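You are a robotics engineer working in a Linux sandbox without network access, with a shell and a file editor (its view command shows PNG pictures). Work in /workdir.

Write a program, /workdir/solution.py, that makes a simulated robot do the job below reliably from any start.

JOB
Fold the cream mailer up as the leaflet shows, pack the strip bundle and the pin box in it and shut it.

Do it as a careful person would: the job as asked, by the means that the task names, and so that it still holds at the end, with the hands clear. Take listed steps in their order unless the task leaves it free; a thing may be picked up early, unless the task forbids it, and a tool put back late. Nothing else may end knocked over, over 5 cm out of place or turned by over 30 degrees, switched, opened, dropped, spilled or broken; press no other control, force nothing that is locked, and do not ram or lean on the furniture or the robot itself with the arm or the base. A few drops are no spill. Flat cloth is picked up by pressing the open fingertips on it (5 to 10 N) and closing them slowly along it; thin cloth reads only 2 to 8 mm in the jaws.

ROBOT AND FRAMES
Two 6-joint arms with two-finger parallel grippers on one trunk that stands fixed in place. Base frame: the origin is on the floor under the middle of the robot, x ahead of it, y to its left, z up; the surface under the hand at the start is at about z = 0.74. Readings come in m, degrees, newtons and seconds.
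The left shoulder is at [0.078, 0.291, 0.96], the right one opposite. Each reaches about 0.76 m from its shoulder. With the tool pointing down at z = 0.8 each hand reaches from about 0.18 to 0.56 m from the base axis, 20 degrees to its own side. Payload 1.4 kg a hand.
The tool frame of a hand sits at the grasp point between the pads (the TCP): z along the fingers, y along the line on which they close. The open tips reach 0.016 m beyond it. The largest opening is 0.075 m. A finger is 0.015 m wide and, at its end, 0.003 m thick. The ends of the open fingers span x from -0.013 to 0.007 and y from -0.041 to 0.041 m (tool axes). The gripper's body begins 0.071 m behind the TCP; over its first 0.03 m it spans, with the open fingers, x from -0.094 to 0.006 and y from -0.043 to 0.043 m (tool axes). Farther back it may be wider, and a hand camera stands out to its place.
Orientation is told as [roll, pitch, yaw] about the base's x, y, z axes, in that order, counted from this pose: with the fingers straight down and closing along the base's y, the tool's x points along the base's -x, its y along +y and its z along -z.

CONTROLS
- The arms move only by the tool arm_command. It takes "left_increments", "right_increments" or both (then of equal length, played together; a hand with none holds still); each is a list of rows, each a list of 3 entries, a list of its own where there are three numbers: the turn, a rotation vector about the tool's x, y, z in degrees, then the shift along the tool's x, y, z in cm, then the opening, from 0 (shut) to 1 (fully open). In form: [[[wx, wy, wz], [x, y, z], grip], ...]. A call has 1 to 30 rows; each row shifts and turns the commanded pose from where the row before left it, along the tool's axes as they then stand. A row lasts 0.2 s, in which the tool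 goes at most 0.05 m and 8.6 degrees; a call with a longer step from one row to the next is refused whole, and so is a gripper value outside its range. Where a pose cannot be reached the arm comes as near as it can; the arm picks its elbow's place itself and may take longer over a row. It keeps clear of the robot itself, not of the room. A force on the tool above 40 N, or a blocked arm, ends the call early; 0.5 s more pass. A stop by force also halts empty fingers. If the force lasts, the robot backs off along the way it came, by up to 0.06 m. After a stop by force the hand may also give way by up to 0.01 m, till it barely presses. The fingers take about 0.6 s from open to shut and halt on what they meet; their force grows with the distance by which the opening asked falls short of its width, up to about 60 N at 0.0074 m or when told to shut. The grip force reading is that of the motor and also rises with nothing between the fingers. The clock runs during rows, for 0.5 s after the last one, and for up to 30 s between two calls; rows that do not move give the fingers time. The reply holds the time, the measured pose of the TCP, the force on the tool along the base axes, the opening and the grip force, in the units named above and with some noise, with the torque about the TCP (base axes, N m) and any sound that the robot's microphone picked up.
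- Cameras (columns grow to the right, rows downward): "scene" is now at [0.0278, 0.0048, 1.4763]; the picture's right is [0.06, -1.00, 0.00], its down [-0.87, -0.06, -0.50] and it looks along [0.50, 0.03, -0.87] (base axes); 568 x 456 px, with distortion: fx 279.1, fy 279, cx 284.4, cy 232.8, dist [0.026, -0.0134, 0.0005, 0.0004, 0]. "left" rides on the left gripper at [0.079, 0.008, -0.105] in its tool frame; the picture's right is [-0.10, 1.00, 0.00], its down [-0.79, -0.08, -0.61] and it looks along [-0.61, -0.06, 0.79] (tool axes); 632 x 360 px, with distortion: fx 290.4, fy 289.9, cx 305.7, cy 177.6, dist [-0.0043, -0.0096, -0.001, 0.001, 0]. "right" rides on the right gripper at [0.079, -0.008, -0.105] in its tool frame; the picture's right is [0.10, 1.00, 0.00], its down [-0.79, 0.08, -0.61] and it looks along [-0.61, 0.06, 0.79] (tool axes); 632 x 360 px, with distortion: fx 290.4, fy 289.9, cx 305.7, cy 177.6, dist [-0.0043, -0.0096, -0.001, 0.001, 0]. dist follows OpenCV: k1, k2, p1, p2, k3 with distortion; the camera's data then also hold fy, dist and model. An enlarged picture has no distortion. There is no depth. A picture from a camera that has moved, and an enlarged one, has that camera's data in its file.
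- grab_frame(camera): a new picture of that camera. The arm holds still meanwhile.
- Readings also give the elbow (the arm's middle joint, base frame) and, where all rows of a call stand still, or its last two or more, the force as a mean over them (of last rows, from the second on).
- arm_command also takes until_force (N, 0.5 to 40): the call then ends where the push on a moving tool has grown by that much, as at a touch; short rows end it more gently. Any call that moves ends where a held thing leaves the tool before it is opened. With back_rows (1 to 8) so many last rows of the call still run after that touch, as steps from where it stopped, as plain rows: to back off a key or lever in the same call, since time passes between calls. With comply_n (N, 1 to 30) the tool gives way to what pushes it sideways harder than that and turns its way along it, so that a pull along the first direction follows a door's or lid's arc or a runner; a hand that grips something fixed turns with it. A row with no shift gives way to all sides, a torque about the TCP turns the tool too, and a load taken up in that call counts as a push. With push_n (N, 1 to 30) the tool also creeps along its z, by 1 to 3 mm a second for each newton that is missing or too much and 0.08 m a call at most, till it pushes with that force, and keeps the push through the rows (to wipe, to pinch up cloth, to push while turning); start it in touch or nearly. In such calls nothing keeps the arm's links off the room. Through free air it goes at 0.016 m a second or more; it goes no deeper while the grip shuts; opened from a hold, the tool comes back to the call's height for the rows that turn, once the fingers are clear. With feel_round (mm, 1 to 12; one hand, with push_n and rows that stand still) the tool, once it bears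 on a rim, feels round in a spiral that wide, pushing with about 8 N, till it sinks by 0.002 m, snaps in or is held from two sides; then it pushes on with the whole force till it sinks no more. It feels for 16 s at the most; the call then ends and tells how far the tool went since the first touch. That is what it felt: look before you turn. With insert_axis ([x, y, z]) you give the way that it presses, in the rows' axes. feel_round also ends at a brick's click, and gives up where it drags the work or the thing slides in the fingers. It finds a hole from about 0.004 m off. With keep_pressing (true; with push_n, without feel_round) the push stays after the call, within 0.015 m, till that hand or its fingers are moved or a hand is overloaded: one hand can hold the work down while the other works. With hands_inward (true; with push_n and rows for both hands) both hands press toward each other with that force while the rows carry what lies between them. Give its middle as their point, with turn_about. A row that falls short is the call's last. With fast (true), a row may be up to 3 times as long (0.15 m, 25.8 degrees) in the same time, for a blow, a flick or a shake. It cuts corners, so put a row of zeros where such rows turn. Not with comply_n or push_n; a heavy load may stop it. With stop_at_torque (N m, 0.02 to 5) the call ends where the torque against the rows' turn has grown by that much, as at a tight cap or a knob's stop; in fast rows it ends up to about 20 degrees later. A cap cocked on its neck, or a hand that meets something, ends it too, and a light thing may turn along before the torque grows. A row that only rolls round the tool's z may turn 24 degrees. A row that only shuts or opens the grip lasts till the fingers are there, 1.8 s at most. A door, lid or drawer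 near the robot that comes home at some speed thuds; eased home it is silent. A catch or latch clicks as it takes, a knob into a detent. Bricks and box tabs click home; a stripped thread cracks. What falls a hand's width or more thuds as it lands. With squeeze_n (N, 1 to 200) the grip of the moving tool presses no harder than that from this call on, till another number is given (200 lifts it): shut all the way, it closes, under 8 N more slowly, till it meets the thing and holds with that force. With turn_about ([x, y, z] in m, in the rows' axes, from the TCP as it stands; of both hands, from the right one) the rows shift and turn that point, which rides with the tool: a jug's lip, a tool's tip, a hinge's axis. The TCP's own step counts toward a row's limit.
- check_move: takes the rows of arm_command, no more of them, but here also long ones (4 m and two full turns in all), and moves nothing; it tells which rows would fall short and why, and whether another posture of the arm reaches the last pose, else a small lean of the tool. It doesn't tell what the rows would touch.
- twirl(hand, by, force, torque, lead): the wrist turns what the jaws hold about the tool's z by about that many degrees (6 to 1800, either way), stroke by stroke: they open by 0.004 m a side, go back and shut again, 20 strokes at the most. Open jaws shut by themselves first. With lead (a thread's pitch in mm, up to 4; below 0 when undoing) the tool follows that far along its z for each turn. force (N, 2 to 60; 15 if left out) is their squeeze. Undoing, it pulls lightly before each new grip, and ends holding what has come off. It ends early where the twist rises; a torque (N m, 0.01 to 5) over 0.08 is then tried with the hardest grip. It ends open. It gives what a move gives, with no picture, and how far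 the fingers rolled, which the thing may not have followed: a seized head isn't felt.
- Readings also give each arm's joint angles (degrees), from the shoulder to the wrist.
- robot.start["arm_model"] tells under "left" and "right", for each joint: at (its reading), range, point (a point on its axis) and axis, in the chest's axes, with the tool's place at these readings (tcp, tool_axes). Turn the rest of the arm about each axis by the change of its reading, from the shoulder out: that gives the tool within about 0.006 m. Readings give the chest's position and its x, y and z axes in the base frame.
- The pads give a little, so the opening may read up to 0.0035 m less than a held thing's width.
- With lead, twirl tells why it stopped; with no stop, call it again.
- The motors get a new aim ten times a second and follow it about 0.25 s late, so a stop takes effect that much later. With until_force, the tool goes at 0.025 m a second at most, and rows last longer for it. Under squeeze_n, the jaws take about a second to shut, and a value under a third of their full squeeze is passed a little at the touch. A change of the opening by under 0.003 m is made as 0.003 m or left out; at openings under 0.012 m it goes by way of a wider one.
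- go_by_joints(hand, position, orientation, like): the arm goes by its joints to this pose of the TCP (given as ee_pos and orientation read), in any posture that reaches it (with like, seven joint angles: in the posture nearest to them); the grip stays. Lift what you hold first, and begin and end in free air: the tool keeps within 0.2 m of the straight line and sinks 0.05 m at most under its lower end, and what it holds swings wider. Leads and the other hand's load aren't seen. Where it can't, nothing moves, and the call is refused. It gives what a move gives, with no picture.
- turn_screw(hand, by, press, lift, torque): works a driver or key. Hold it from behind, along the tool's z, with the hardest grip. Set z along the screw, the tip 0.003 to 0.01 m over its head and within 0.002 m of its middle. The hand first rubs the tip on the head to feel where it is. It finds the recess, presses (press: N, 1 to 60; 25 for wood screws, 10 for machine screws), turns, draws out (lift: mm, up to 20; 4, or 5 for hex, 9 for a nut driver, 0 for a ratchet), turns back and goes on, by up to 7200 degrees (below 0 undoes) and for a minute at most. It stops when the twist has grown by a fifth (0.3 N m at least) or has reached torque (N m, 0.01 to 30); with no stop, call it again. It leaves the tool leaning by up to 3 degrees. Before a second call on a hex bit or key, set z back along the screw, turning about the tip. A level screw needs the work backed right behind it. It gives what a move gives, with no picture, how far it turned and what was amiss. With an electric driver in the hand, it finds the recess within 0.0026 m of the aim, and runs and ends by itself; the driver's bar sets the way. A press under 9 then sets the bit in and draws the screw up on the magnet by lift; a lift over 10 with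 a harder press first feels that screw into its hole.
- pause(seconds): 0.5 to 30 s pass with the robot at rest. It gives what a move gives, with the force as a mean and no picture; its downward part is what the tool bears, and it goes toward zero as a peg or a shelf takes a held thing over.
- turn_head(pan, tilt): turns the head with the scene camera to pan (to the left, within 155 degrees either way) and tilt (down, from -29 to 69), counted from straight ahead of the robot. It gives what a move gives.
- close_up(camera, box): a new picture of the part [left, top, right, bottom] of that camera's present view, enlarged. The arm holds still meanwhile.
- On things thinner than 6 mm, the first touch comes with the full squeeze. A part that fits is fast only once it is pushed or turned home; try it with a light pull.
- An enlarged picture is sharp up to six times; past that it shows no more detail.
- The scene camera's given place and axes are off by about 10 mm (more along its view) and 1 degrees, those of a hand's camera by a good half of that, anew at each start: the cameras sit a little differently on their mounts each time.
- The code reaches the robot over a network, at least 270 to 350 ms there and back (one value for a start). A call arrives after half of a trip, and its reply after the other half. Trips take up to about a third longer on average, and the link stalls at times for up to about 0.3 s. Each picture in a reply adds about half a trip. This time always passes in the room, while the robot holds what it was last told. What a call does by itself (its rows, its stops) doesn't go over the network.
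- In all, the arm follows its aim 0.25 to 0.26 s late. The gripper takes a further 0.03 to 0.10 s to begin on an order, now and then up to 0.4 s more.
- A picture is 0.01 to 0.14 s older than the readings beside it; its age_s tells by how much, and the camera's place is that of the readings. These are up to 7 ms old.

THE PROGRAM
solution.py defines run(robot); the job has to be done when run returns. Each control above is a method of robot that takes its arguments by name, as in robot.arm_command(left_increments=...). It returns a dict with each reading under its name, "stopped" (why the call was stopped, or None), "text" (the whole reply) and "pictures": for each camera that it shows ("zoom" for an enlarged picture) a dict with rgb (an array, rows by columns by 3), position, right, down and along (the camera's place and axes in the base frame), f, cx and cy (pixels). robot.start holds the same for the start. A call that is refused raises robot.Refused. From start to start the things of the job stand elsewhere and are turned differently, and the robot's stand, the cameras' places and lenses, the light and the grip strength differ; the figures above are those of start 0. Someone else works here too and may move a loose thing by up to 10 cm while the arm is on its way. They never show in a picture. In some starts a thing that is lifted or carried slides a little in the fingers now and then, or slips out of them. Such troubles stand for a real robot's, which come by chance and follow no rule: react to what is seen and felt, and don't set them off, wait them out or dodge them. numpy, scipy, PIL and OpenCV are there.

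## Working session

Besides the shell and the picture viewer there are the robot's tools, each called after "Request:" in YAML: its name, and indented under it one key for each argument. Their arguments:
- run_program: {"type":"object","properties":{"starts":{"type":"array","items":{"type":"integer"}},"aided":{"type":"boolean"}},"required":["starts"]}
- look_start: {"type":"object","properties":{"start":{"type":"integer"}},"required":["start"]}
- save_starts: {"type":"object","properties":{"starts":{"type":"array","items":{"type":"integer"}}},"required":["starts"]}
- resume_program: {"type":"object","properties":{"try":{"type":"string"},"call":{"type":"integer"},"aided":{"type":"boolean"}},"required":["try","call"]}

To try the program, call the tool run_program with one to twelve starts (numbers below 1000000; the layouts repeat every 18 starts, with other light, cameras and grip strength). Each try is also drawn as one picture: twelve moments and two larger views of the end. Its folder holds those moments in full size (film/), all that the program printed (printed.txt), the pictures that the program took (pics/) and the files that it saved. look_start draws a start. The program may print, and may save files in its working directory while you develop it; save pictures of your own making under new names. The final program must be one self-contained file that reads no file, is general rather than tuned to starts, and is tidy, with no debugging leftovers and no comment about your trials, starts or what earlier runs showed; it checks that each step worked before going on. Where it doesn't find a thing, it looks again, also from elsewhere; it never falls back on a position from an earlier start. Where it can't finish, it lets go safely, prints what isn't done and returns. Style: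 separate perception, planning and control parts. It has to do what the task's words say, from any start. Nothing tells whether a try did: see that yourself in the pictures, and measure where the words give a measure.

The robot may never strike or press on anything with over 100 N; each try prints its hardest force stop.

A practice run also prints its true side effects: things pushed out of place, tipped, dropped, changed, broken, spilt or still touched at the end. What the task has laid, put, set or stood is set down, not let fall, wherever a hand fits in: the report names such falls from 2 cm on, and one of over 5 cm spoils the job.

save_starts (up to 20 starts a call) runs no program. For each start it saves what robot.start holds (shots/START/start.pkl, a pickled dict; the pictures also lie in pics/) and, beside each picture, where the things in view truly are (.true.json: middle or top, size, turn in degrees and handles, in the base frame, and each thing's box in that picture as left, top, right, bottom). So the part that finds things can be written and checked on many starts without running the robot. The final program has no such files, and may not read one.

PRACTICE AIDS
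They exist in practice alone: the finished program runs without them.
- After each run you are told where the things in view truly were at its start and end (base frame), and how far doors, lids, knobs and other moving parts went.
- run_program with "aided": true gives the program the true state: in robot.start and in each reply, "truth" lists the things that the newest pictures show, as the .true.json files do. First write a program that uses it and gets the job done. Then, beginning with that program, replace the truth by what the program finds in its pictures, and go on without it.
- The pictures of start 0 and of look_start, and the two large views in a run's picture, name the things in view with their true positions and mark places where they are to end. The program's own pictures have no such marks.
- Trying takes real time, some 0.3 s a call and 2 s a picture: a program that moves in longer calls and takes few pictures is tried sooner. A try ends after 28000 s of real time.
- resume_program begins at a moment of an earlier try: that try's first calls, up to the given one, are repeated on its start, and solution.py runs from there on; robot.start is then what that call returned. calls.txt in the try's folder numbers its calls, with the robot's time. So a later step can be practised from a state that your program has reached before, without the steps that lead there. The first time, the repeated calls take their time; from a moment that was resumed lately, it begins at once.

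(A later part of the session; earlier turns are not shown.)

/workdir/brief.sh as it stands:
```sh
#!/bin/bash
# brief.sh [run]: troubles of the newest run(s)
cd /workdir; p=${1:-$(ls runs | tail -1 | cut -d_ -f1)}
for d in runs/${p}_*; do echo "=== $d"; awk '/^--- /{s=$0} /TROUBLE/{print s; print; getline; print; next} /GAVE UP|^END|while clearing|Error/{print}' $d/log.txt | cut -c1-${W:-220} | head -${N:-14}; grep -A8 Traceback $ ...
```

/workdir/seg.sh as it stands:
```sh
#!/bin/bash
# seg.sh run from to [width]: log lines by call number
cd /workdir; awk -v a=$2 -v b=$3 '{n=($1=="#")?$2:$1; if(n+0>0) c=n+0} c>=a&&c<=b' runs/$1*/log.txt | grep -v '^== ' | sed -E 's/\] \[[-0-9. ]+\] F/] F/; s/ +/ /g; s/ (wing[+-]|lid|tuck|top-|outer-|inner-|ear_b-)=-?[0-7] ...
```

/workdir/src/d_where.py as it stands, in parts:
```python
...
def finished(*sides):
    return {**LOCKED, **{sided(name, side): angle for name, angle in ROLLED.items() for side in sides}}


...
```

Request:
run_program:
  starts: [19,36,22,26,30,33,41,28]
  aided: true

```text
start 19: the program ran to its end; ended at 949 s after 371 calls; force stops 0; side effects: none; picture: runs/082_start19/film.png
truly, at the start (base frame, m): cream mailer middle [0.453, 0.213, 0.741], turned -110.0 degrees; strip bundle middle [0.465, -0.154, 0.756], turned -77.0 degrees; cream mailer inside top [0.457, 0.212, 0.743], turned -110.0 degrees; pin box middle [0.377, -0.175, 0.756], turned -84.0 degrees; cream mailer front wall middle [0.373, 0.243, 0.741], turned to 0.0 degrees (shut 90.0, open 0.0); cream mailer right front ear middle [0.334, 0.135, 0.741], turned to -0.0 degrees (shut 90.0, open 0.0); cream mailer right outer wall middle [0.41, 0.098, 0.741], turned to -0.0 degrees (shut 90.0, open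 0.0); cream mailer right wall top middle [0.399, 0.067, 0.741], turned to 0.0 degrees (shut 90.0, open 0.0); cream mailer left front ear middle [0.414, 0.351, 0.741], turned to -0.0 degrees (shut 90.0, open 0.0); cream mailer right inner wall middle [0.387, 0.037, 0.741], turned to 0.0 degrees (shut 90.0, open 0.0); cream mailer back wall middle [0.534, 0.183, 0.741], turned to -0.0 degrees (shut 90.0, open 0.0); cream mailer left outer wall middle [0.496, 0.329, 0.741], turned to -0.0 degrees (shut 90.0, open 0.0); cream mailer right back ear middle [0.492, 0.076, 0.741], turned to 0.0 degrees (shut 90.0, open 0.0); cream mailer left wall top middle [0.507, 0.36, 0.741], turned to 0.0 degrees (shut 90.0, open 0.0); cream mailer left back ear middle [0.572, 0.292, 0.741], turned to 0.0 degrees (shut 90.0, open 0.0); cream mailer left inner wall middle [0.519, 0.39, 0.741], turned to 0.0 degrees (shut 90.0, open 0.0)
truly, at the end (base frame, m): cream mailer middle [0.446, 0.276, 0.741], turned -97.0 degrees; strip bundle middle [0.465, -0.154, 0.756], turned -77.0 degrees; cream mailer inside top [0.45, 0.275, 0.743], turned -97.0 degrees; pin box middle [0.377, -0.175, 0.756], turned -84.0 degrees; cream mailer left front ear middle [0.407, 0.372, 0.779], turned to 87.5 degrees (shut 90.0, open 0.0); cream mailer left inner wall middle [0.463, 0.41, 0.79], turned to 64.2 degrees (shut 90.0, open 0.0); cream mailer front wall middle [0.374, 0.285, 0.766], turned to 56.2 degrees (shut 90.0, open 0.0); cream mailer left wall top middle [0.465, 0.426, 0.764], turned to 42.7 degrees (shut 90.0, open 0.0); cream mailer left outer wall middle [0.461, 0.396, 0.751], turned to 18.8 degrees (shut 90.0, open 0.0); cream mailer left lid wing middle [0.535, 0.369, 0.854], turned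 to -0.1 degrees (shut 90.0, open 0.0); cream mailer left back ear middle [0.495, 0.362, 0.774], turned to 87.3 degrees (shut 90.0, open 0.0); cream mailer tuck flap middle [0.534, 0.265, 0.934], turned to 0.7 degrees (shut 90.0, open 0.0); cream mailer right front ear middle [0.383, 0.188, 0.778], turned to 78.2 degrees (shut 90.0, open 0.0); cream mailer lid middle [0.522, 0.266, 0.854], turned to 2.9 degrees (shut 90.0, open 0.0)
truly, parts that move: cream mailer front wall turns from 90 (shut) to 0 (open) degrees: 0 at the start, 0 to 100.3 on the way, 56.2 at the end; cream mailer right front ear turns from 90 (shut) to 0 (open) degrees: -0 at the start, -0 to 165.1 on the way, 78.2 at the end; cream mailer right outer wall turns from 90 (shut) to 0 (open) degrees: -0 at the start, -0.1 to 90.4 on the way, 6.5 at the end; cream mailer right wall top turns from 90 (shut) to 0 (open) degrees: 0 at the start, 0 to 85.3 on the way, 33.9 at the end; cream mailer left front ear turns from 90 (shut) to 0 (open) degrees: -0 at the start, -0 to 161.4 on the way, 87.5 at the end; cream mailer right inner wall turns from 90 (shut) to 0 (open) degrees: 0 at the start, 0 to 109.7 on the way, 56 at the end; cream mailer back wall turns from 90 (shut) to 0 (open) degrees: -0 at the start, -0 to 144.5 on the way, 78.6 at the end; cream mailer left outer wall turns from 90 (shut) to 0 (open) degrees: -0 at the start, -0.2 to 90.5 on the way, 18.8 at the end

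start 36: the program ran to its end; ended at 846 s after 345 calls; force stops 0; side effects: pin box was let fall 3 cm into its place; picture: runs/082_start36/film.png
truly, at the start (base frame, m): cream mailer middle [0.307, 0.161, 0.741], turned -86.0 degrees; strip bundle middle [0.25, -0.2, 0.756], turned 88.0 degrees; cream mailer inside top [0.311, 0.161, 0.743], turned -86.0 degrees; pin box middle [0.34, -0.203, 0.756], turned 81.0 degrees; cream mailer back wall middle [0.393, 0.167, 0.741], turned to -0.0 degrees (shut 90.0, open 0.0); cream mailer left back ear middle [0.384, 0.281, 0.741], turned to 0.0 degrees (shut 90.0, open 0.0); cream mailer left outer wall middle [0.299, 0.284, 0.741], turned to -0.0 degrees (shut 90.0, open 0.0); cream mailer front wall middle [0.221, 0.156, 0.741], turned to 0.0 degrees (shut 90.0, open 0.0); cream mailer left wall top middle [0.297, 0.317, 0.741], turned to 0.0 degrees (shut 90.0, open 0.0); cream mailer lid middle [0.477, 0.172, 0.741], turned to -0.0 degrees (shut 90.0, open 0.0); cream mailer left front ear middle [0.215, 0.27, 0.741], turned to -0.0 degrees (shut 90.0, open 0.0); cream mailer left lid wing middle [0.471, 0.276, 0.741], turned to 0.0 degrees (shut 90.0, open 0.0); cream mailer right back ear middle [0.399, 0.052, 0.741], turned to 0.0 degrees (shut 90.0, open 0.0); cream mailer left inner wall middle [0.295, 0.349, 0.741], turned to 0.0 degrees (shut 90.0, open 0.0); cream mailer right outer wall middle [0.315, 0.038, 0.741], turned to -0.0 degrees (shut 90.0, open 0.0); cream mailer right front ear middle [0.23, 0.041, 0.741], turned to -0.0 degrees (shut 90.0, open 0.0)
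truly, at the end (base frame, m): cream mailer middle [0.401, 0.189, 0.741], turned -94.0 degrees; pin box middle [0.397, 0.214, 0.761], turned 86.0 degrees; cream mailer left wall top middle [0.407, 0.279, 0.801], turned to 79.4 degrees (shut 90.0, open 0.0); cream mailer left outer wall middle [0.407, 0.282, 0.771], turned to 89.6 degrees (shut 90.0, open 0.0); cream mailer left inner wall middle [0.407, 0.275, 0.773], turned to 99.8 degrees (shut 90.0, open 0.0); cream mailer left lid wing middle [0.407, 0.268, 0.777], turned to 95.7 degrees (shut 90.0, open 0.0); black order tray middle [0.295, -0.204, 0.745], turned 85.0 degrees; cream mailer front wall middle [0.344, 0.193, 0.771], turned to 89.1 degrees (shut 90.0, open 0.0); cream mailer tuck flap middle [0.347, 0.193, 0.77], turned to 88.4 degrees (shut 90.0, open 0.0); cream mailer lid middle [0.401, 0.189, 0.798], turned to 91.1 degrees (shut 90.0, open 0.0)
truly, parts that move: cream mailer back wall turns from 90 (shut) to 0 (open) degrees: -0 at the start, -0.1 to 144.5 on the way, 91.3 at the end; cream mailer left back ear turns from 90 (shut) to 0 (open) degrees: 0 at the start, -18.6 to 157 on the way, 89.5 at the end; cream mailer left outer wall turns from 90 (shut) to 0 (open) degrees: -0 at the start, -0.1 to 90.4 on the way, 89.6 at the end; cream mailer front wall turns from 90 (shut) to 0 (open) degrees: 0 at the start, 0 to 98.9 on the way, 89.1 at the end; cream mailer left wall top turns from 90 (shut) to 0 (open) degrees: 0 at the start, 0 to 98.3 on the way, 79.4 at the end; cream mailer lid turns from 90 (shut) to 0 (open) degrees: -0 at the start, -9.4 to 91.1 on the way, 91.1 at the end; cream mailer left front ear turns from 90 (shut) to 0 (open) degrees: -0 at the start, -0 to 164.6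 on the way, 89.5 at the end; cream mailer left lid wing turns from 90 (shut) to 0 (open) degrees: 0 at the start, 0 to 162.7 on the way, 95.7 at the end

start 22: the program ran to its end; ended at 975 s after 392 calls; force stops 0; side effects: none; picture: runs/082_start22/film.png
truly, at the start (base frame, m): cream mailer middle [0.327, 0.281, 0.741], turned -105.0 degrees; strip bundle middle [0.379, -0.071, 0.756], turned -15.0 degrees; cream mailer inside top [0.331, 0.28, 0.743], turned -105.0 degrees; pin box middle [0.356, -0.158, 0.756], turned -22.0 degrees; cream mailer front wall middle [0.245, 0.304, 0.741], turned to 0.0 degrees (shut 90.0, open 0.0); cream mailer right front ear middle [0.215, 0.193, 0.741], turned to -0.0 degrees (shut 90.0, open 0.0); cream mailer left front ear middle [0.276, 0.414, 0.741], turned to -0.0 degrees (shut 90.0, open 0.0); cream mailer right outer wall middle [0.295, 0.163, 0.741], turned to -0.0 degrees (shut 90.0, open 0.0); cream mailer left outer wall middle [0.36, 0.4, 0.741], turned to -0.0 degrees (shut 90.0, open 0.0); cream mailer back wall middle [0.411, 0.258, 0.741], turned to -0.0 degrees (shut 90.0, open 0.0); cream mailer right wall top middle [0.286, 0.131, 0.741], turned to 0.0 degrees (shut 90.0, open 0.0); cream mailer left wall top middle [0.369, 0.431, 0.741], turned to 0.0 degrees (shut 90.0, open 0.0); cream mailer right back ear middle [0.378, 0.148, 0.741], turned to 0.0 degrees (shut 90.0, open 0.0); cream mailer left back ear middle [0.44, 0.369, 0.741], turned to 0.0 degrees (shut 90.0, open 0.0); cream mailer right inner wall middle [0.277, 0.1, 0.741], turned to 0.0 degrees (shut 90.0, open 0.0); cream mailer left inner wall middle [0.378, 0.463, 0.741], turned to 0.0 degrees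 (shut 90.0, open 0.0)
truly, at the end (base frame, m): cream mailer middle [0.495, 0.168, 0.741], turned -110.0 degrees; strip bundle middle [0.524, 0.166, 0.751], turned 70.0 degrees; cream mailer tuck flap middle [0.439, 0.189, 0.857], turned to 50.6 degrees (shut 90.0, open 0.0)
truly, parts that move: cream mailer front wall turns from 90 (shut) to 0 (open) degrees: 0 at the start, 0 to 101.7 on the way, 90.9 at the end; cream mailer right front ear turns from 90 (shut) to 0 (open) degrees: -0 at the start, -0 to 168.1 on the way, 89.5 at the end; cream mailer left front ear turns from 90 (shut) to 0 (open) degrees: -0 at the start, -0 to 168 on the way, 89.5 at the end; cream mailer right outer wall turns from 90 (shut) to 0 (open) degrees: -0 at the start, -0 to 90.4 on the way, 89.7 at the end; cream mailer left outer wall turns from 90 (shut) to 0 (open) degrees: -0 at the start, -0 to 90.4 on the way, 89.7 at the end; cream mailer back wall turns from 90 (shut) to 0 (open) degrees: -0 at the start, -0.1 to 144.7 on the way, 91.2 at the end; cream mailer right wall top turns from 90 (shut) to 0 (open) degrees: 0 at the start, -0.2 to 82.4 on the way, 77 at the end; cream mailer left wall top turns from 90 (shut) to 0 (open) degrees: 0 at the start, -0.2 to 98.6 on the way, 78.2 at the end

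start 26: the program ran to its end; ended at 821 s after 324 calls; force stops 0; side effects: none; picture: runs/082_start26/film.png
truly, at the start (base frame, m): cream mailer middle [0.345, 0.287, 0.741], turned -81.0 degrees; strip bundle middle [0.272, -0.118, 0.756], turned 133.0 degrees; cream mailer inside top [0.349, 0.288, 0.743], turned -81.0 degrees; pin box middle [0.337, -0.055, 0.756], turned 126.0 degrees; cream mailer left outer wall middle [0.327, 0.409, 0.741], turned to -0.0 degrees (shut 90.0, open 0.0); cream mailer left front ear middle [0.244, 0.388, 0.741], turned to -0.0 degrees (shut 90.0, open 0.0); cream mailer left wall top middle [0.322, 0.441, 0.741], turned to 0.0 degrees (shut 90.0, open 0.0); black order tray middle [0.306, -0.088, 0.745], turned 130.0 degrees; cream mailer front wall middle [0.261, 0.274, 0.741], turned to 0.0 degrees (shut 90.0, open 0.0); cream mailer left back ear middle [0.411, 0.414, 0.741], turned to 0.0 degrees (shut 90.0, open 0.0); cream mailer left inner wall middle [0.317, 0.473, 0.741], turned to 0.0 degrees (shut 90.0, open 0.0); cream mailer back wall middle [0.43, 0.3, 0.741], turned to -0.0 degrees (shut 90.0, open 0.0); cream mailer right inner wall middle [0.374, 0.101, 0.741], turned to 0.0 degrees (shut 90.0, open 0.0); cream mailer right front ear middle [0.279, 0.161, 0.741], turned to -0.0 degrees (shut 90.0, open 0.0); cream mailer right wall top middle [0.369, 0.133, 0.741], turned to 0.0 degrees (shut 90.0, open 0.0); cream mailer right outer wall middle [0.364, 0.166, 0.741], turned to -0.0 degrees (shut 90.0, open 0.0)
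truly, at the end (base frame, m): cream mailer left front ear middle [0.388, 0.286, 0.77], turned to 89.5 degrees (shut 90.0, open 0.0); cream mailer left wall top middle [0.419, 0.282, 0.801], turned to 79.9 degrees (shut 90.0, open 0.0); cream mailer left outer wall middle [0.42, 0.286, 0.771], turned to 89.6 degrees (shut 90.0, open 0.0); cream mailer left inner wall middle [0.419, 0.278, 0.773], turned to 99.3 degrees (shut 90.0, open 0.0); cream mailer left lid wing middle [0.419, 0.272, 0.777], turned to 96.4 degrees (shut 90.0, open 0.0); cream mailer front wall middle [0.352, 0.2, 0.771], turned to 89.4 degrees (shut 90.0, open 0.0); cream mailer tuck flap middle [0.355, 0.199, 0.77], turned to 88.1 degrees (shut 90.0, open 0.0); cream mailer lid middle [0.409, 0.193, 0.798], turned to 91.5 degrees (shut 90.0, open 0.0)
truly, parts that move: cream mailer left outer wall turns from 90 (shut) to 0 (open) degrees: -0 at the start, -0 to 90.4 on the way, 89.6 at the end; cream mailer left front ear turns from 90 (shut) to 0 (open) degrees: -0 at the start, -0 to 167.3 on the way, 89.5 at the end; cream mailer left wall top turns from 90 (shut) to 0 (open) degrees: 0 at the start, 0 to 98.7 on the way, 79.9 at the end; cream mailer front wall turns from 90 (shut) to 0 (open) degrees: 0 at the start, 0 to 98.4 on the way, 89.4 at the end; cream mailer left back ear turns from 90 (shut) to 0 (open) degrees: 0 at the start, -19.7 to 161.2 on the way, 89.5 at the end; cream mailer left inner wall turns from 90 (shut) to 0 (open) degrees: 0 at the start, -0.1 to 109.9 on the way, 99.3 at the end; cream mailer back wall turns from 90 (shut) to 0 (open) degrees: -0 at the start, -0 to 144.9 on the way, 90.9 at the end; cream mailer right inner wall turns from 90 (shut) to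 0 (open) degrees: 0 at the start, 0 to 110.5 on the way, 99.6 at the end

start 30: the program ran to its end; ended at 576 s after 250 calls; force stops 0; side effects: none; picture: runs/082_start30/film.png
truly, at the start (base frame, m): cream mailer middle [0.396, 0.21, 0.741], turned 9.0 degrees; strip bundle middle [0.318, -0.092, 0.756], turned 101.0 degrees; cream mailer inside top [0.396, 0.214, 0.743], turned 9.0 degrees; pin box middle [0.406, -0.074, 0.756], turned 94.0 degrees; cream mailer left back ear middle [0.27, 0.276, 0.741], turned to 0.0 degrees (shut 90.0, open 0.0); cream mailer back wall middle [0.383, 0.295, 0.741], turned to -0.0 degrees (shut 90.0, open 0.0); cream mailer left lid wing middle [0.267, 0.363, 0.741], turned to 0.0 degrees (shut 90.0, open 0.0); cream mailer lid middle [0.37, 0.378, 0.741], turned to -0.0 degrees (shut 90.0, open 0.0); cream mailer left outer wall middle [0.275, 0.191, 0.741], turned to -0.0 degrees (shut 90.0, open 0.0); cream mailer left wall top middle [0.242, 0.186, 0.741], turned to 0.0 degrees (shut 90.0, open 0.0); cream mailer left inner wall middle [0.21, 0.181, 0.741], turned to 0.0 degrees (shut 90.0, open 0.0); cream mailer tuck flap middle [0.357, 0.458, 0.741], turned to -0.0 degrees (shut 90.0, open 0.0); cream mailer right back ear middle [0.496, 0.311, 0.741], turned to 0.0 degrees (shut 90.0, open 0.0); cream mailer left front ear middle [0.296, 0.108, 0.741], turned to -0.0 degrees (shut 90.0, open 0.0); cream mailer right lid wing middle [0.472, 0.395, 0.741], turned to 0.0 degrees (shut 90.0, open 0.0); cream mailer front wall middle [0.41, 0.125, 0.741], turned to 0.0 degrees (shut 90.0, open 0.0)
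truly, at the end (base frame, m): cream mailer middle [0.423, 0.294, 0.741], turned -99.0 degrees; strip bundle middle [0.416, 0.137, 0.748], turned 77.0 degrees; cream mailer inside top [0.427, 0.293, 0.743], turned -99.0 degrees; pin box middle [0.406, -0.074, 0.756], turned 94.0 degrees; cream mailer left front ear middle [0.406, 0.388, 0.77], turned to 89.6 degrees (shut 90.0, open 0.0); cream mailer left wall top middle [0.438, 0.383, 0.801], turned to 79.7 degrees (shut 90.0, open 0.0); cream mailer left lid wing middle [0.493, 0.387, 0.856], turned to -0.1 degrees (shut 90.0, open 0.0); cream mailer left outer wall middle [0.438, 0.386, 0.771], turned to 89.6 degrees (shut 90.0, open 0.0); cream mailer left inner wall middle [0.437, 0.379, 0.773], turned to 99.5 degrees (shut 90.0, open 0.0); cream mailer front wall middle [0.367, 0.303, 0.771], turned to 89.7 degrees (shut 90.0, open 0.0); cream mailer tuck flap middle [0.472, 0.286, 0.936], turned to 0.8 degrees (shut 90.0, open 0.0); cream mailer left back ear middle [0.469, 0.377, 0.77], turned to 89.5 degrees (shut 90.0, open 0.0); cream mailer lid middle [0.477, 0.285, 0.855], turned to 3.6 degrees (shut 90.0, open 0.0); cream mailer right wall top middle [0.409, 0.205, 0.801], turned to 78.0 degrees (shut 90.0, open 0.0); cream mailer back wall middle [0.479, 0.284, 0.771], turned to 89.4 degrees (shut 90.0, open 0.0); cream mailer right inner wall middle [0.409, 0.208, 0.773], turned to 101.1 degrees (shut 90.0, open 0.0)
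truly, parts that move: cream mailer left back ear turns from 90 (shut) to 0 (open) degrees: 0 at the start, -18.2 to 159.2 on the way, 89.5 at the end; cream mailer back wall turns from 90 (shut) to 0 (open) degrees: -0 at the start, -0.1 to 144.3 on the way, 89.4 at the end; cream mailer left lid wing turns from 90 (shut) to 0 (open) degrees: 0 at the start, -0.1 to 0.2 on the way, -0.1 at the end; cream mailer lid turns from 90 (shut) to 0 (open) degrees: -0 at the start, -0.6 to 17.2 on the way, 3.6 at the end; cream mailer left outer wall turns from 90 (shut) to 0 (open) degrees: -0 at the start, -0 to 90.5 on the way, 89.6 at the end; cream mailer left wall top turns from 90 (shut) to 0 (open) degrees: 0 at the start, 0 to 98.8 on the way, 79.7 at the end; cream mailer left inner wall turns from 90 (shut) to 0 (open) degrees: 0 at the start, 0 to 109.3 on the way, 99.5 at the end; cream mailer tuck flap turns from 90 (shut) to 0 (open) degrees: -0 at the start, -0.1 to 1.3 on the way, 0.8 at the end

start 33: the program ran to its end; ended at 918 s after 366 calls; force stops 0; side effects: none; picture: runs/082_start33/film.png
truly, at the start (base frame, m): cream mailer middle [0.331, 0.17, 0.741], turned -126.0 degrees; strip bundle middle [0.324, -0.154, 0.756], turned -35.0 degrees; cream mailer inside top [0.334, 0.168, 0.743], turned -126.0 degrees; pin box middle [0.273, -0.229, 0.756], turned -42.0 degrees; black order tray middle [0.296, -0.19, 0.745], turned -38.0 degrees; cream mailer front wall middle [0.261, 0.221, 0.741], turned to 0.0 degrees (shut 90.0, open 0.0); cream mailer left outer wall middle [0.403, 0.269, 0.741], turned to -0.0 degrees (shut 90.0, open 0.0); cream mailer back wall middle [0.4, 0.119, 0.741], turned to -0.0 degrees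 (shut 90.0, open 0.0); cream mailer left front ear middle [0.33, 0.313, 0.741], turned to -0.0 degrees (shut 90.0, open 0.0); cream mailer left back ear middle [0.467, 0.213, 0.741], turned to 0.0 degrees (shut 90.0, open 0.0); cream mailer left wall top middle [0.422, 0.296, 0.741], turned to 0.0 degrees (shut 90.0, open 0.0); cream mailer right lid wing middle [0.408, -0.015, 0.741], turned to 0.0 degrees (shut 90.0, open 0.0); cream mailer right back ear middle [0.331, 0.027, 0.741], turned to 0.0 degrees (shut 90.0, open 0.0); cream mailer right outer wall middle [0.258, 0.071, 0.741], turned to -0.0 degrees (shut 90.0, open 0.0); cream mailer left inner wall middle [0.441, 0.322, 0.741], turned to 0.0 degrees (shut 90.0, open 0.0); cream mailer right inner wall middle [0.22, 0.018, 0.741], turned to 0.0 degrees (shut 90.0, open 0.0)
truly, at the end (base frame, m): cream mailer middle [0.393, 0.198, 0.741], turned -95.0 degrees; pin box middle [0.367, 0.194, 0.751], turned 89.0 degrees; cream mailer left wall top middle [0.401, 0.288, 0.801], turned to 81.3 degrees (shut 90.0, open 0.0); cream mailer left outer wall middle [0.401, 0.291, 0.771], turned to 89.6 degrees (shut 90.0, open 0.0); cream mailer left inner wall middle [0.401, 0.284, 0.773], turned to 97.9 degrees (shut 90.0, open 0.0); cream mailer left lid wing middle [0.4, 0.277, 0.777], turned to 95.4 degrees (shut 90.0, open 0.0); cream mailer front wall middle [0.336, 0.203, 0.771], turned to 89.1 degrees (shut 90.0, open 0.0); cream mailer tuck flap middle [0.339, 0.202, 0.77], turned to 88.5 degrees (shut 90.0, open 0.0); cream mailer lid middle [0.393, 0.198, 0.798], turned to 91.1 degrees (shut 90.0, open 0.0); black order tray middle [0.296, -0.19, 0.745], turned -38.0 degrees
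truly, parts that move: cream mailer front wall turns from 90 (shut) to 0 (open) degrees: 0 at the start, 0 to 101.3 on the way, 89.1 at the end; cream mailer left outer wall turns from 90 (shut) to 0 (open) degrees: -0 at the start, -0 to 90.4 on the way, 89.6 at the end; cream mailer back wall turns from 90 (shut) to 0 (open) degrees: -0 at the start, -0.1 to 144.4 on the way, 91.3 at the end; cream mailer left front ear turns from 90 (shut) to 0 (open) degrees: -0 at the start, -0 to 165.8 on the way, 89.5 at the end; cream mailer left back ear turns from 90 (shut) to 0 (open) degrees: 0 at the start, -18.2 to 161.6 on the way, 89.5 at the end; cream mailer left wall top turns from 90 (shut) to 0 (open) degrees: 0 at the start, -0.3 to 98.5 on the way, 81.3 at the end; cream mailer right lid wing turns from 90 (shut) to 0 (open) degrees: 0 at the start, 0 to 165.7 on the way, 96.5 at the end; cream mailer right back ear turns from 90 (shut) to 0 (open) degrees: 0 at the start, -6.2 to 156.9 on the way, 89.5 at the end

start 41: the program ran to its end; ended at 645 s after 241 calls; force stops 0; side effects: none; picture: runs/082_start41/film.png
truly, at the start (base frame, m): cream mailer middle [0.453, 0.244, 0.741], turned -5.0 degrees; strip bundle middle [0.363, -0.114, 0.756], turned 153.0 degrees; cream mailer inside top [0.454, 0.248, 0.743], turned -5.0 degrees; pin box middle [0.403, -0.033, 0.756], turned 146.0 degrees; cream mailer left front ear middle [0.332, 0.168, 0.741], turned to -0.0 degrees (shut 90.0, open 0.0); cream mailer left wall top middle [0.298, 0.256, 0.741], turned to 0.0 degrees (shut 90.0, open 0.0); cream mailer left inner wall middle [0.266, 0.259, 0.741], turned to 0.0 degrees (shut 90.0, open 0.0); cream mailer left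 outer wall middle [0.331, 0.254, 0.741], turned to -0.0 degrees (shut 90.0, open 0.0); cream mailer front wall middle [0.446, 0.158, 0.741], turned to 0.0 degrees (shut 90.0, open 0.0); cream mailer left back ear middle [0.346, 0.337, 0.741], turned to 0.0 degrees (shut 90.0, open 0.0); cream mailer back wall middle [0.46, 0.33, 0.741], turned to -0.0 degrees (shut 90.0, open 0.0); cream mailer left lid wing middle [0.364, 0.423, 0.741], turned to 0.0 degrees (shut 90.0, open 0.0); black order tray middle [0.385, -0.075, 0.745], turned 150.0 degrees; cream mailer right front ear middle [0.561, 0.15, 0.741], turned to -0.0 degrees (shut 90.0, open 0.0); cream mailer lid middle [0.467, 0.414, 0.741], turned to -0.0 degrees (shut 90.0, open 0.0); cream mailer right outer wall middle [0.576, 0.234, 0.741], turned to -0.0 degrees (shut 90.0, open 0.0)
truly, at the end (base frame, m): cream mailer middle [0.377, 0.213, 0.741], turned -82.0 degrees; strip bundle middle [0.363, -0.114, 0.756], turned 153.0 degrees; cream mailer inside top [0.381, 0.213, 0.743], turned -82.0 degrees; pin box middle [0.403, -0.033, 0.756], turned 146.0 degrees; cream mailer left front ear middle [0.29, 0.316, 0.765], turned to 0.1 degrees (shut 90.0, open 0.0); cream mailer left inner wall middle [0.351, 0.399, 0.743], turned to 0.9 degrees (shut 90.0, open 0.0); cream mailer left wall top middle [0.356, 0.367, 0.742], turned to 0.9 degrees (shut 90.0, open 0.0); cream mailer left lid wing middle [0.436, 0.326, 0.855], turned to 0.0 degrees (shut 90.0, open 0.0); cream mailer left outer wall middle [0.36, 0.334, 0.742], turned to 0.1 degrees (shut 90.0, open 0.0); cream mailer left back ear middle [0.425, 0.335, 0.769], turned to -6.7 degrees (shut 90.0, open 0.0); cream mailer tuck flap middle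 [0.461, 0.224, 0.934], turned to 0.1 degrees (shut 90.0, open 0.0); cream mailer front wall middle [0.306, 0.202, 0.766], turned to 56.7 degrees (shut 90.0, open 0.0); cream mailer lid middle [0.451, 0.223, 0.854], turned to 2.3 degrees (shut 90.0, open 0.0); cream mailer back wall middle [0.438, 0.221, 0.771], turned to 80.0 degrees (shut 90.0, open 0.0)
truly, parts that move: cream mailer left front ear turns from 90 (shut) to 0 (open) degrees: -0 at the start, -0.1 to 0.2 on the way, 0.1 at the end; cream mailer left wall top turns from 90 (shut) to 0 (open) degrees: 0 at the start, 0 to 3.3 on the way, 0.9 at the end; cream mailer left inner wall turns from 90 (shut) to 0 (open) degrees: 0 at the start, 0 to 1.7 on the way, 0.9 at the end; cream mailer left outer wall turns from 90 (shut) to 0 (open) degrees: -0 at the start, -0 to 2.6 on the way, 0.1 at the end; cream mailer front wall turns from 90 (shut) to 0 (open) degrees: 0 at the start, 0 to 101.3 on the way, 56.7 at the end; cream mailer left back ear turns from 90 (shut) to 0 (open) degrees: 0 at the start, -19 to 12.6 on the way, -6.7 at the end; cream mailer back wall turns from 90 (shut) to 0 (open) degrees: -0 at the start, -0.1 to 144.7 on the way, 80 at the end; cream mailer left lid wing turns from 90 (shut) to 0 (open) degrees: 0 at the start, 0 to 0 on the way, 0 at the end

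start 28: the program ran to its end; ended at 823 s after 314 calls; force stops 1, the hardest at 40 N; side effects: none; picture: runs/082_start28/film.png
truly, at the start (base frame, m): cream mailer middle [0.317, 0.18, 0.741], turned -25.0 degrees; strip bundle middle [0.265, -0.171, 0.756], turned 105.0 degrees; cream mailer inside top [0.319, 0.184, 0.743], turned -25.0 degrees; pin box middle [0.352, -0.147, 0.756], turned 98.0 degrees; cream mailer back wall middle [0.354, 0.258, 0.741], turned to -0.0 degrees (shut 90.0, open 0.0); cream mailer right outer wall middle [0.428, 0.128, 0.741], turned to -0.0 degrees (shut 90.0, open 0.0); cream mailer front wall middle [0.281, 0.103, 0.741], turned to 0.0 degrees (shut 90.0, open 0.0); cream mailer right back ear middle [0.457, 0.208, 0.741], turned to 0.0 degrees (shut 90.0, open 0.0); cream mailer right wall top middle [0.458, 0.114, 0.741], turned to 0.0 degrees (shut 90.0, open 0.0); cream mailer right front ear middle [0.385, 0.055, 0.741], turned to -0.0 degrees (shut 90.0, open 0.0); cream mailer right inner wall middle [0.487, 0.1, 0.741], turned to 0.0 degrees (shut 90.0, open 0.0); cream mailer left outer wall middle [0.206, 0.233, 0.741], turned to -0.0 degrees (shut 90.0, open 0.0); cream mailer lid middle [0.39, 0.335, 0.741], turned to -0.0 degrees (shut 90.0, open 0.0); cream mailer left back ear middle [0.249, 0.306, 0.741], turned to 0.0 degrees (shut 90.0, open 0.0); cream mailer right lid wing middle [0.484, 0.291, 0.741], turned to 0.0 degrees (shut 90.0, open 0.0); cream mailer left front ear middle [0.177, 0.153, 0.741], turned to -0.0 degrees (shut 90.0, open 0.0)
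truly, at the end (base frame, m): cream mailer middle [0.396, 0.19, 0.741], turned -94.0 degrees; pin box middle [0.381, 0.202, 0.751], turned 82.0 degrees; cream mailer left wall top middle [0.402, 0.28, 0.801], turned to 80.0 degrees (shut 90.0, open 0.0); cream mailer left outer wall middle [0.403, 0.283, 0.771], turned to 89.6 degrees (shut 90.0, open 0.0); cream mailer left inner wall middle [0.402, 0.276, 0.773], turned to 99.2 degrees (shut 90.0, open 0.0); cream mailer left lid wing middle [0.402, 0.271, 0.777], turned to 92.3 degrees (shut 90.0, open 0.0); cream mailer front wall middle [0.339, 0.194, 0.771], turned to 89.1 degrees (shut 90.0, open 0.0); cream mailer tuck flap middle [0.342, 0.194, 0.77], turned to 88.4 degrees (shut 90.0, open 0.0); cream mailer lid middle [0.396, 0.19, 0.798], turned to 91.1 degrees (shut 90.0, open 0.0); black order tray middle [0.309, -0.161, 0.745], turned 102.0 degrees
truly, parts that move: cream mailer back wall turns from 90 (shut) to 0 (open) degrees: -0 at the start, -0.2 to 144.7 on the way, 91.3 at the end; cream mailer right outer wall turns from 90 (shut) to 0 (open) degrees: -0 at the start, -0 to 90.4 on the way, 89.7 at the end; cream mailer front wall turns from 90 (shut) to 0 (open) degrees: 0 at the start, 0 to 99.6 on the way, 89.1 at the end; cream mailer right back ear turns from 90 (shut) to 0 (open) degrees: 0 at the start, -7.1 to 153.4 on the way, 89.5 at the end; cream mailer right wall top turns from 90 (shut) to 0 (open) degrees: 0 at the start, 0 to 89.8 on the way, 77.2 at the end; cream mailer right front ear turns from 90 (shut) to 0 (open) degrees: -0 at the start, -0 to 162.8 on the way, 89.5 at the end; cream mailer right inner wall turns from 90 (shut) to 0 (open) degrees: 0 at the start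, 0 to 110.6 on the way, 101.9 at the end; cream mailer left outer wall turns from 90 (shut) to 0 (open) degrees: -0 at the start, -0 to 90.4 on the way, 89.6 at the end
```

```bash
cd /workdir; N=10 W=200 ./brief.sh
```

```text
=== runs/082_start19
--- 1 calibrate the left arm  t=10
TROUBLE the left arm does not reach ['attempt:1999', 'calibrate:1637', 'go:1528']
      | [0.453, 0.213, 0.741] -110.0 t0 [0.075, 0.075]
--- 7 roll the right wall  t=434
TROUBLE the tabs do not click ['attempt:1999', 'roll_side:1799', 'seat_side:1837']
     front=91 back=83 ear_f+=90 ear_b+=90 outer+=90 top+=74 inner+=105 wing+=1 ear_b-=-6 outer-=1 top-=1 | [0.396, 0.208, 0.742] -78.0 t0 [0.0023, 0.0181]
--- 7 roll the right wall  t=434
TROUBLE the side wall does not roll over ['attempt:1999', 'roll_side:1798']
     front=89 back=83 ear_f+=90 ear_b+=90 outer+=90 top+=75 inner+=104 wing+=1 ear_b-=-6 outer-=1 top-=1 | [0.384, 0.212, 0.742] -79.0 t0 [0.0023, 0.0215]
--- 9 roll the left wall  t=679
=== runs/082_start22
--- 15 shut the lid  t=754
TROUBLE the lid does not stay shut ['attempt:1999', 'shut_lid:1956']
     lid=54 tuck=51 wing-=98 | [0.418, 0.185, 0.741] -98.0 t0 [0.0621, 0.0]
--- 15 shut the lid  t=754
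TROUBLE the lid does not stay shut ['attempt:1999', 'shut_lid:1956']
     lid=54 tuck=51 wing-=98 | [0.432, 0.184, 0.741] -102.0 t0 [0.0624, 0.0]
--- 15 shut the lid  t=754
TROUBLE the lid does not stay shut ['attempt:1999', 'shut_lid:1956']
     tuck=51 wing-=98 | [0.448, 0.181, 0.741] -103.0 t0 [0.0624, 0.0]
--- 15 shut the lid  t=754
=== runs/082_start26
--- 15 shut the lid  t=748
TROUBLE the lid does not stay shut ['attempt:1999', 'shut_lid:1956']
     lid=91 tuck=88 wing-=96 | [0.408, 0.193, 0.741] -97.0 t0 [0.0621, 0.0]
END front=89 lid=92 tuck=88 ear_f-=90 ear_b-=90 outer-=90 top-=80 inner-=99 wing-=96 | [0.408, 0.193, 0.741] -97.0 t0 820.8
=== runs/082_start28
--- 4 raise the front wall  t=130
TROUBLE the arm was stopped: stopped in row 2 (left hand): the force on the tool passed its limit at 40 N (the readings are from after the stop); the commanded pose is now the measured one ['attempt:1
     front=45 | [0.389, 0.208, 0.742] -12.0 t0 [0.0382, 0.075]
END front=89 lid=91 tuck=88 ear_f-=90 ear_b-=90 outer-=90 top-=80 inner-=99 wing-=92 | [0.396, 0.19, 0.741] -94.0 t0 823.0
=== runs/082_start30
--- 10 pack the strip bundle  t=509
TROUBLE the mailer is not to be made out ['attempt:1999', 'pack:1912', 'look:1458']
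     lid=4 tuck=1 | [0.423, 0.294, 0.741] -99.0 t0 [0.0298, 0.0428]
--- 10 pack the strip bundle  t=509
TROUBLE the mailer is not to be made out ['attempt:1998', 'look:1458']
     lid=4 tuck=1 | [0.423, 0.294, 0.741] -99.0 t0 [0.0549, 0.0679]
--- 10 pack the strip bundle  t=509
TROUBLE the mailer is not to be made out ['attempt:1998', 'look:1458']
     lid=4 tuck=1 | [0.423, 0.294, 0.741] -99.0 t0 [0.0747, 0.0747]
--- 10 pack the strip bundle  t=509
=== runs/082_start33
--- 11 pack the pin box  t=644
TROUBLE the pin box does not lie in the mailer ['attempt:1999', 'pack:1914']
      | [0.343, 0.035, 0.741] -106.0 t0 [0.0298, 0.0502]
--- 11 pack the pin box  t=644
TROUBLE the pin box is no longer to be seen ['attempt:1999', 'pack:1901', 'pick_up:1871']
     lid=2 | [0.376, 0.137, 0.741] -98.0 t0 [0.0298, 0.0749]
--- 11 pack the pin box  t=644
TROUBLE the right hand does not hold the pin box ['attempt:1999', 'pack:1901', 'pick_up:1880', 'gripped:1574']
      | [0.367, 0.145, 0.741] -100.0 t0 [0.0547, 0.0]
END front=89 lid=91 tuck=88 ear_f-=90 ear_b-=90 outer-=90 top-=81 inner-=98 wing-=95 | [0.393, 0.198, 0.741] -95.0 t0 917.8
=== runs/082_start36
END front=89 lid=91 tuck=88 ear_f-=90 ear_b-=90 outer-=90 top-=79 inner-=100 wing-=96 | [0.401, 0.189, 0.741] -94.0 t0 846.1
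=== runs/082_start41
--- 7 roll the right wall  t=288
TROUBLE the tabs do not click ['attempt:1999', 'roll_side:1799', 'seat_side:1837']
     front=90 back=83 ear_f+=90 ear_b+=90 outer+=90 top+=63 inner+=109 wing+=1 ear_b-=-7 outer-=1 top-=1 | [0.372, 0.215, 0.742] -77.0 t0 [0.002, 0.0183]
--- 7 roll the right wall  t=288
TROUBLE the side wall does not roll over ['attempt:1999', 'roll_side:1798']
     front=90 back=92 ear_f+=96 ear_b+=118 outer+=91 top+=-8 inner+=126 wing+=-5 ear_b-=-7 outer-=1 top-=1 | [0.374, 0.209, 0.741] -79.0 t0 [0.002, 0.0406]
--- 7 roll the right wall  t=288
TROUBLE the side wall does not roll over ['attempt:1999', 'roll_side:1798']
     front=88 back=92 lid=1 ear_f+=99 ear_b+=120 outer+=91 top+=-6 inner+=125 wing+=-5 top-=1 | [0.376, 0.211, 0.741] -78.0 t0 [0.0023, 0.0452]
--- 7 roll the right wall  t=288
```

```bash
cd /workdir
for s in 19 36 22 26 30 33 41 28; do echo "== $s"; awk '/^--- 7/{p=1} /^--- 8|TROUBLE/{p=0} p' runs/082_start$s/log.txt | grep -E "roll_sid|lambda|heard|make_way" | sed -E 's/miss \[[^]]*\] \[[^]]*\] F \[[^]]*\]//; s/(ear_[fb][+-]|wing.|lid|outer-|top-|inner-)=-?[0-9]+//g; s/\|.*t/t/; s/r <lambda>//; s/ +/ /g; s/front=/f/; s/back=/b/; s/outer\+=/o/; s/top\+=/T/; s/inner\+=/i/; s/ g [0-9.]+//' | head -9 | tr '\n' ';' | cut -c1-520; echo; done
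```

```text
== 19
195 r roll_sid w 0.0192 f88 b83 o89 T85 i80 t0;196 w 0.0086 f88 b83 o90 T73 i107 t0;197 l make_way w 0.0023 f91 b83 o90 T74 i106 t0;198 w 0.0112 f91 b83 o90 T76 i105 t0;199 w 0.0129 f91 b83 o90 T76 i104 t0;200 w 0.0143 f91 b83 o90 T77 i104 t0;201 w 0.0177 f91 b83 o90 T74 i105 t0;202 w 0.0086 f91 b83 o90 T75 i105 t0;203 w 0.0108 f91 b83 o90 T77 i103 t0;

== 36
204 r roll_sid w 0.0223 f88 b84 o90 T87 i76 t1;205 w 0.0083 f88 b84 o90 T68 i112 t1;206 l make_way w 0.0021 f90 b84 o90 T68 i112 t0;207 w 0.0116 f90 b84 o90 T77 i103 t0; # 208 heard: click, click;208 w 0.0136 f90 b84 o90 T80 i101 t0;209 w 0.0179 f91 b88 o90 T78 i101 t1;210 w 0.0086 f91 b88 o90 T79 i102 t1;

== 22
183 r roll_sid w 0.0207 f86 b83 o90 T82 i83 t3;184 w 0.009 f87 b83 o90 T70 i110 t3;185 l make_way w 0.0021 f89 b83 o90 T69 i111 t2;186 w 0.0114 f89 b83 o90 T76 i105 t0;187 w 0.0135 f89 b83 o90 T77 i103 t0;188 w 0.0153 f89 b83 o90 T78 i102 t0;189 w 0.0177 f89 b83 o90 T73 i106 t1;190 w 0.0087 f89 b83 o90 T78 i103 t0; # 191 heard: click, click;

== 26
161 r roll_sid w 0.0214 f87 b84 o89 T79 i90 t2;162 w 0.0085 f88 b84 o90 T70 i110 t2;163 l make_way w 0.0023 f89 b84 o90 T70 i110 t1;164 w 0.0117 f90 b84 o90 T75 i105 t0;165 w 0.014 f90 b84 o90 T78 i102 t0;166 w 0.0161 f90 b84 o90 T79 i101 t0;167 w 0.0182 f90 b84 o90 T76 i103 t2;168 w 0.0085 f90 b84 o90 T79 i101 t0;169 w 0.0099 f90 b84 o90 T79 i101 t0;

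== 30
160 r roll_sid w 0.0205 f87 b84 o90 T82 i83 t2;161 w 0.0085 f88 b83 o90 T72 i108 t2;162 l make_way w 0.0022 f90 b83 o90 T71 i109 t0; # 163 heard: click, click;163 w 0.0121 f90 b83 o90 T80 i101 t0;164 w 0.0175 f90 b88 o90 T78 i101 t0;165 w 0.0085 f90 b88 o90 T79 i102 t0;

== 33
188 r roll_sid w 0.0202 f89 b84 o90 T84 i81 t1;189 w 0.0086 f89 b83 o90 T69 i111 t0;190 l make_way w 0.0022 f90 b83 o90 T69 i111 t1;191 w 0.0109 f90 b83 o90 T73 i107 t0;192 w 0.0125 f90 b83 o90 T76 i104 t0;193 w 0.015 f90 b83 o90 T77 i103 t0;194 w 0.0176 f90 b83 o90 T76 i103 t0;195 w 0.0086 f90 b83 o90 T78 i103 t0;196 w 0.0106 f90 b83 o90 T79 i101 t0;

== 41
133 r roll_sid w 0.0209 f89 b82 o89 T69 i100 t1;134 w 0.0084 f89 b83 o90 T67 i113 t1;135 l make_way w 0.002 f90 b82 o90 T66 i114 t0;136 w 0.011 f90 b82 o90 T67 i113 t0;137 w 0.0139 f90 b83 o90 T68 i112 t0;138 w 0.0162 f90 b83 o90 T68 i112 t0;139 w 0.0183 f90 b82 o89 T62 i108 t1;140 w 0.0084 f90 b82 o90 T64 i116 t0;141 w 0.011 f90 b83 o90 T67 i113 t0;

== 28
174 r roll_sid w 0.0209 f87 b84 o89 T89 i75 t2;175 w 0.009 f87 b84 o90 T69 i111 t2;176 l make_way w 0.0021 f90 b84 o90 T70 i111 t1;177 w 0.0113 f90 b84 o90 T78 i103 t0; # 178 heard: click, click;178 w 0.0136 f90 b84 o90 T79 i101 t0;179 w 0.0181 f91 b88 o90 T77 i102 t1;180 w 0.0085 f91 b88 o90 T78 i103 t1;
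```

```bash
cd /workdir; for s in 19 36 22 26 30 33 28; do echo "== $s"; awk '/^--- 9/{p=1} /^--- 10|TROUBLE/{p=0} p' runs/082_start$s/log.txt | grep -E "roll_sid|lambda|heard|make_way" | sed -E 's/miss \[[^]]*\] \[[^]]*\] F \[[^]]*\]//; s/(ear_[fb][+-]|wing.|lid|outer\+|top\+|inner\+)=-?[0-9]+//g; s/\|.*t/t/; s/l <lambda>//; s/ +/ /g; s/front=/f/; s/back=/b/; s/outer-=/o/; s/top-=/T/; s/inner-=/i/; s/ g [0-9.]+//' | head -7 | tr '\n' ';' | cut -c1-420; echo; done; grep -n "heard" runs/082_start{19,26,33}/log.txt | cut -c1-90;  ./seg.sh 082_start19 208 250 200 | grep -v place | sed -E 's/miss \[[^]]*\] F \[[^]]*\]//; s/ear_[fb]\+=(89|90) //g' | tail -22
```

```text
== 19
281 l roll_sid w 0.0196 o89 T81 i86 t0;282 w 0.0084 o90 T69 i111 t0;285 w 0.011 o90 T70 i110 t0;286 w 0.0131 o90 T71 i109 t0;287 w 0.0154 o90 T72 i108 t0;288 w 0.0177 o90 T70 i109 t0;289 w 0.0086 o90 T71 i109 t0;

== 36
250 l roll_sid w 0.0221 o89 T98 i62 t2;251 w 0.0084 o90 T70 i110 t2; # 254 heard: click, click;254 w 0.0116 o90 T80 i101 t0;255 w 0.0183 o90 T79 i100 t0;256 w 0.0085 o90 T80 i101 t0;

== 22
230 l roll_sid w 0.0216 o90 T98 i61 t0;231 w 0.0084 o90 T70 i110 t0; # 234 heard: click, click;234 w 0.012 o90 T80 i101 t0;235 w 0.0177 o90 T79 i100 t0;236 w 0.0087 o90 T79 i102 t0;

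== 26
213 l roll_sid w 0.0223 o90 T95 i66 t0;214 w 0.0087 o90 T70 i110 t0; # 217 heard: click, click;217 w 0.0117 o90 T80 i100 t0;218 w 0.0177 o90 T80 i100 t0;219 w 0.0085 o90 T80 i100 t0;

== 30
202 l roll_sid w 0.0241 o90 T93 i67 t1;203 w 0.0088 o90 T71 i109 t1;206 w 0.0104 o90 T78 i102 t0; # 207 heard: click, click;207 w 0.0123 o90 T80 i100 t0;208 w 0.0178 o90 T80 i99 t0;209 w 0.0087 o90 T80 i100 t0;

== 33
236 l roll_sid w 0.0234 o89 T97 i64 t0;237 w 0.009 o90 T74 i106 t0; # 240 heard: click, click;240 w 0.0112 o90 T80 i101 t0;241 w 0.0179 o90 T80 i100 t0;242 w 0.0086 o90 T80 i100 t0;

== 28
217 l roll_sid w 0.0225 o89 T97 i64 t2;218 w 0.0084 o90 T70 i110 t2; # 221 heard: click, click;221 w 0.0112 o90 T80 i101 t0;222 w 0.0181 o90 T80 i100 t0;223 w 0.0085 o90 T80 i100 t0;

runs/082_start26/log.txt:95:   # 173 heard: click, click
runs/082_start26/log.txt:121:   # 217 heard: click, click
runs/082_start33/log.txt:102:   # 197 heard: click, click
runs/082_start33/log.txt:128:   # 240 heard: click, click
TROUBLE the tabs do not click ['attempt:1999', 'roll_side:1799', 'seat_side:1837']
 front=91 back=83 outer+=90 top+=74 inner+=105 | [0.396, 0.208, 0.742] -78.0 t0 [0.0023, 0.0181]
220 look - 321/380 moved 7 err [0.9 4.9 1.3] outer+=90(nan) front=91(91) back=83(83) ear_b+=83(nan) ear_f+=85(90) | top+=48(74) inner+=62(104)
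222 look - 318/389 moved 20 err [0.3 8.1 2.9] | top+=48(74) inner+=62(104)
226 r stand_ba  w 0.0 g 39.2 front=89 back=83 outer+=90 top+=75 inner+=104 | [0.385, 0.212, 0.742] -79.0 t0
229 look r 302/375 7/188 moved 10 err [0.2 3.7 0.2] | ear_b+=83(90) top+=49(75) inner+=63(104)
230 r roll_sid  w 0.0215 g 0.3 front=89 back=83 outer+=90 top+=75 inner+=104 | [0.384, 0.212, 0.742] -79.0 t0
roll the right wall: the side wall does not roll over
TROUBLE the side wall does not roll over ['attempt:1999', 'roll_side:1798']
 front=89 back=83 outer+=90 top+=75 inner+=104 | [0.384, 0.212, 0.742] -79.0 t0 [0.0023, 0.0215]
236 look - 426/478 moved 2 err [ 1. 2.9 -0.1] outer+=90(nan) front=82(82) back=83(83) ear_b+=83(nan) ear_f+=85(nan) | 
239 look r 256/299 207/273 moved 5 err [ 0.9 -1. 3.2] | 
240 r take  w 0.0086 g 51.3 front=82 back=83 outer+=90 top+=75 inner+=105 | [0.385, 0.214, 0.742] -79.0 t0
241 r <lambda>  w 0.0084 g 49.8 front=83 back=83 outer+=90 top+=73 inner+=107 | [0.386, 0.208, 0.741] -79.0 t0
242 r <lambda>  w 0.0116 g 17.3 front=83 back=83 outer+=90 top+=74 inner+=106 | [0.387, 0.212, 0.741] -79.0 t0
243 r <lambda>  w 0.0131 g 15.6 front=83 back=83 outer+=90 top+=74 inner+=106 | [0.387, 0.215, 0.741] -79.0 t0
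244 r <lambda>  w 0.015 g 17.0 front=83 back=83 outer+=90 top+=75 inner+=105 | [0.388, 0.218, 0.741] -79.0 t0
245 r <lambda>  w 0.0177 g 0.1 front=83 back=83 outer+=90 top+=72 inner+=107 | [0.393, 0.211, 0.741] -78.0 t0
246 r <lambda>  w 0.0084 g 51.8 front=83 back=83 outer+=90 top+=73 inner+=108 | [0.395, 0.209, 0.742] -79.0 t0
247 look - 207/307 moved 15 err [ 0.7 3.5 -0. ] | front=88(83) back=88(83)(3) top+=81(73) inner+=99(108)
--- 8 fold the left ears in t=622
250 look - 237/356 moved 2 err [0.5 1.8 2.6] | front=88(83) back=88(83)(3) top+=81(72) inner+=99(108)
```

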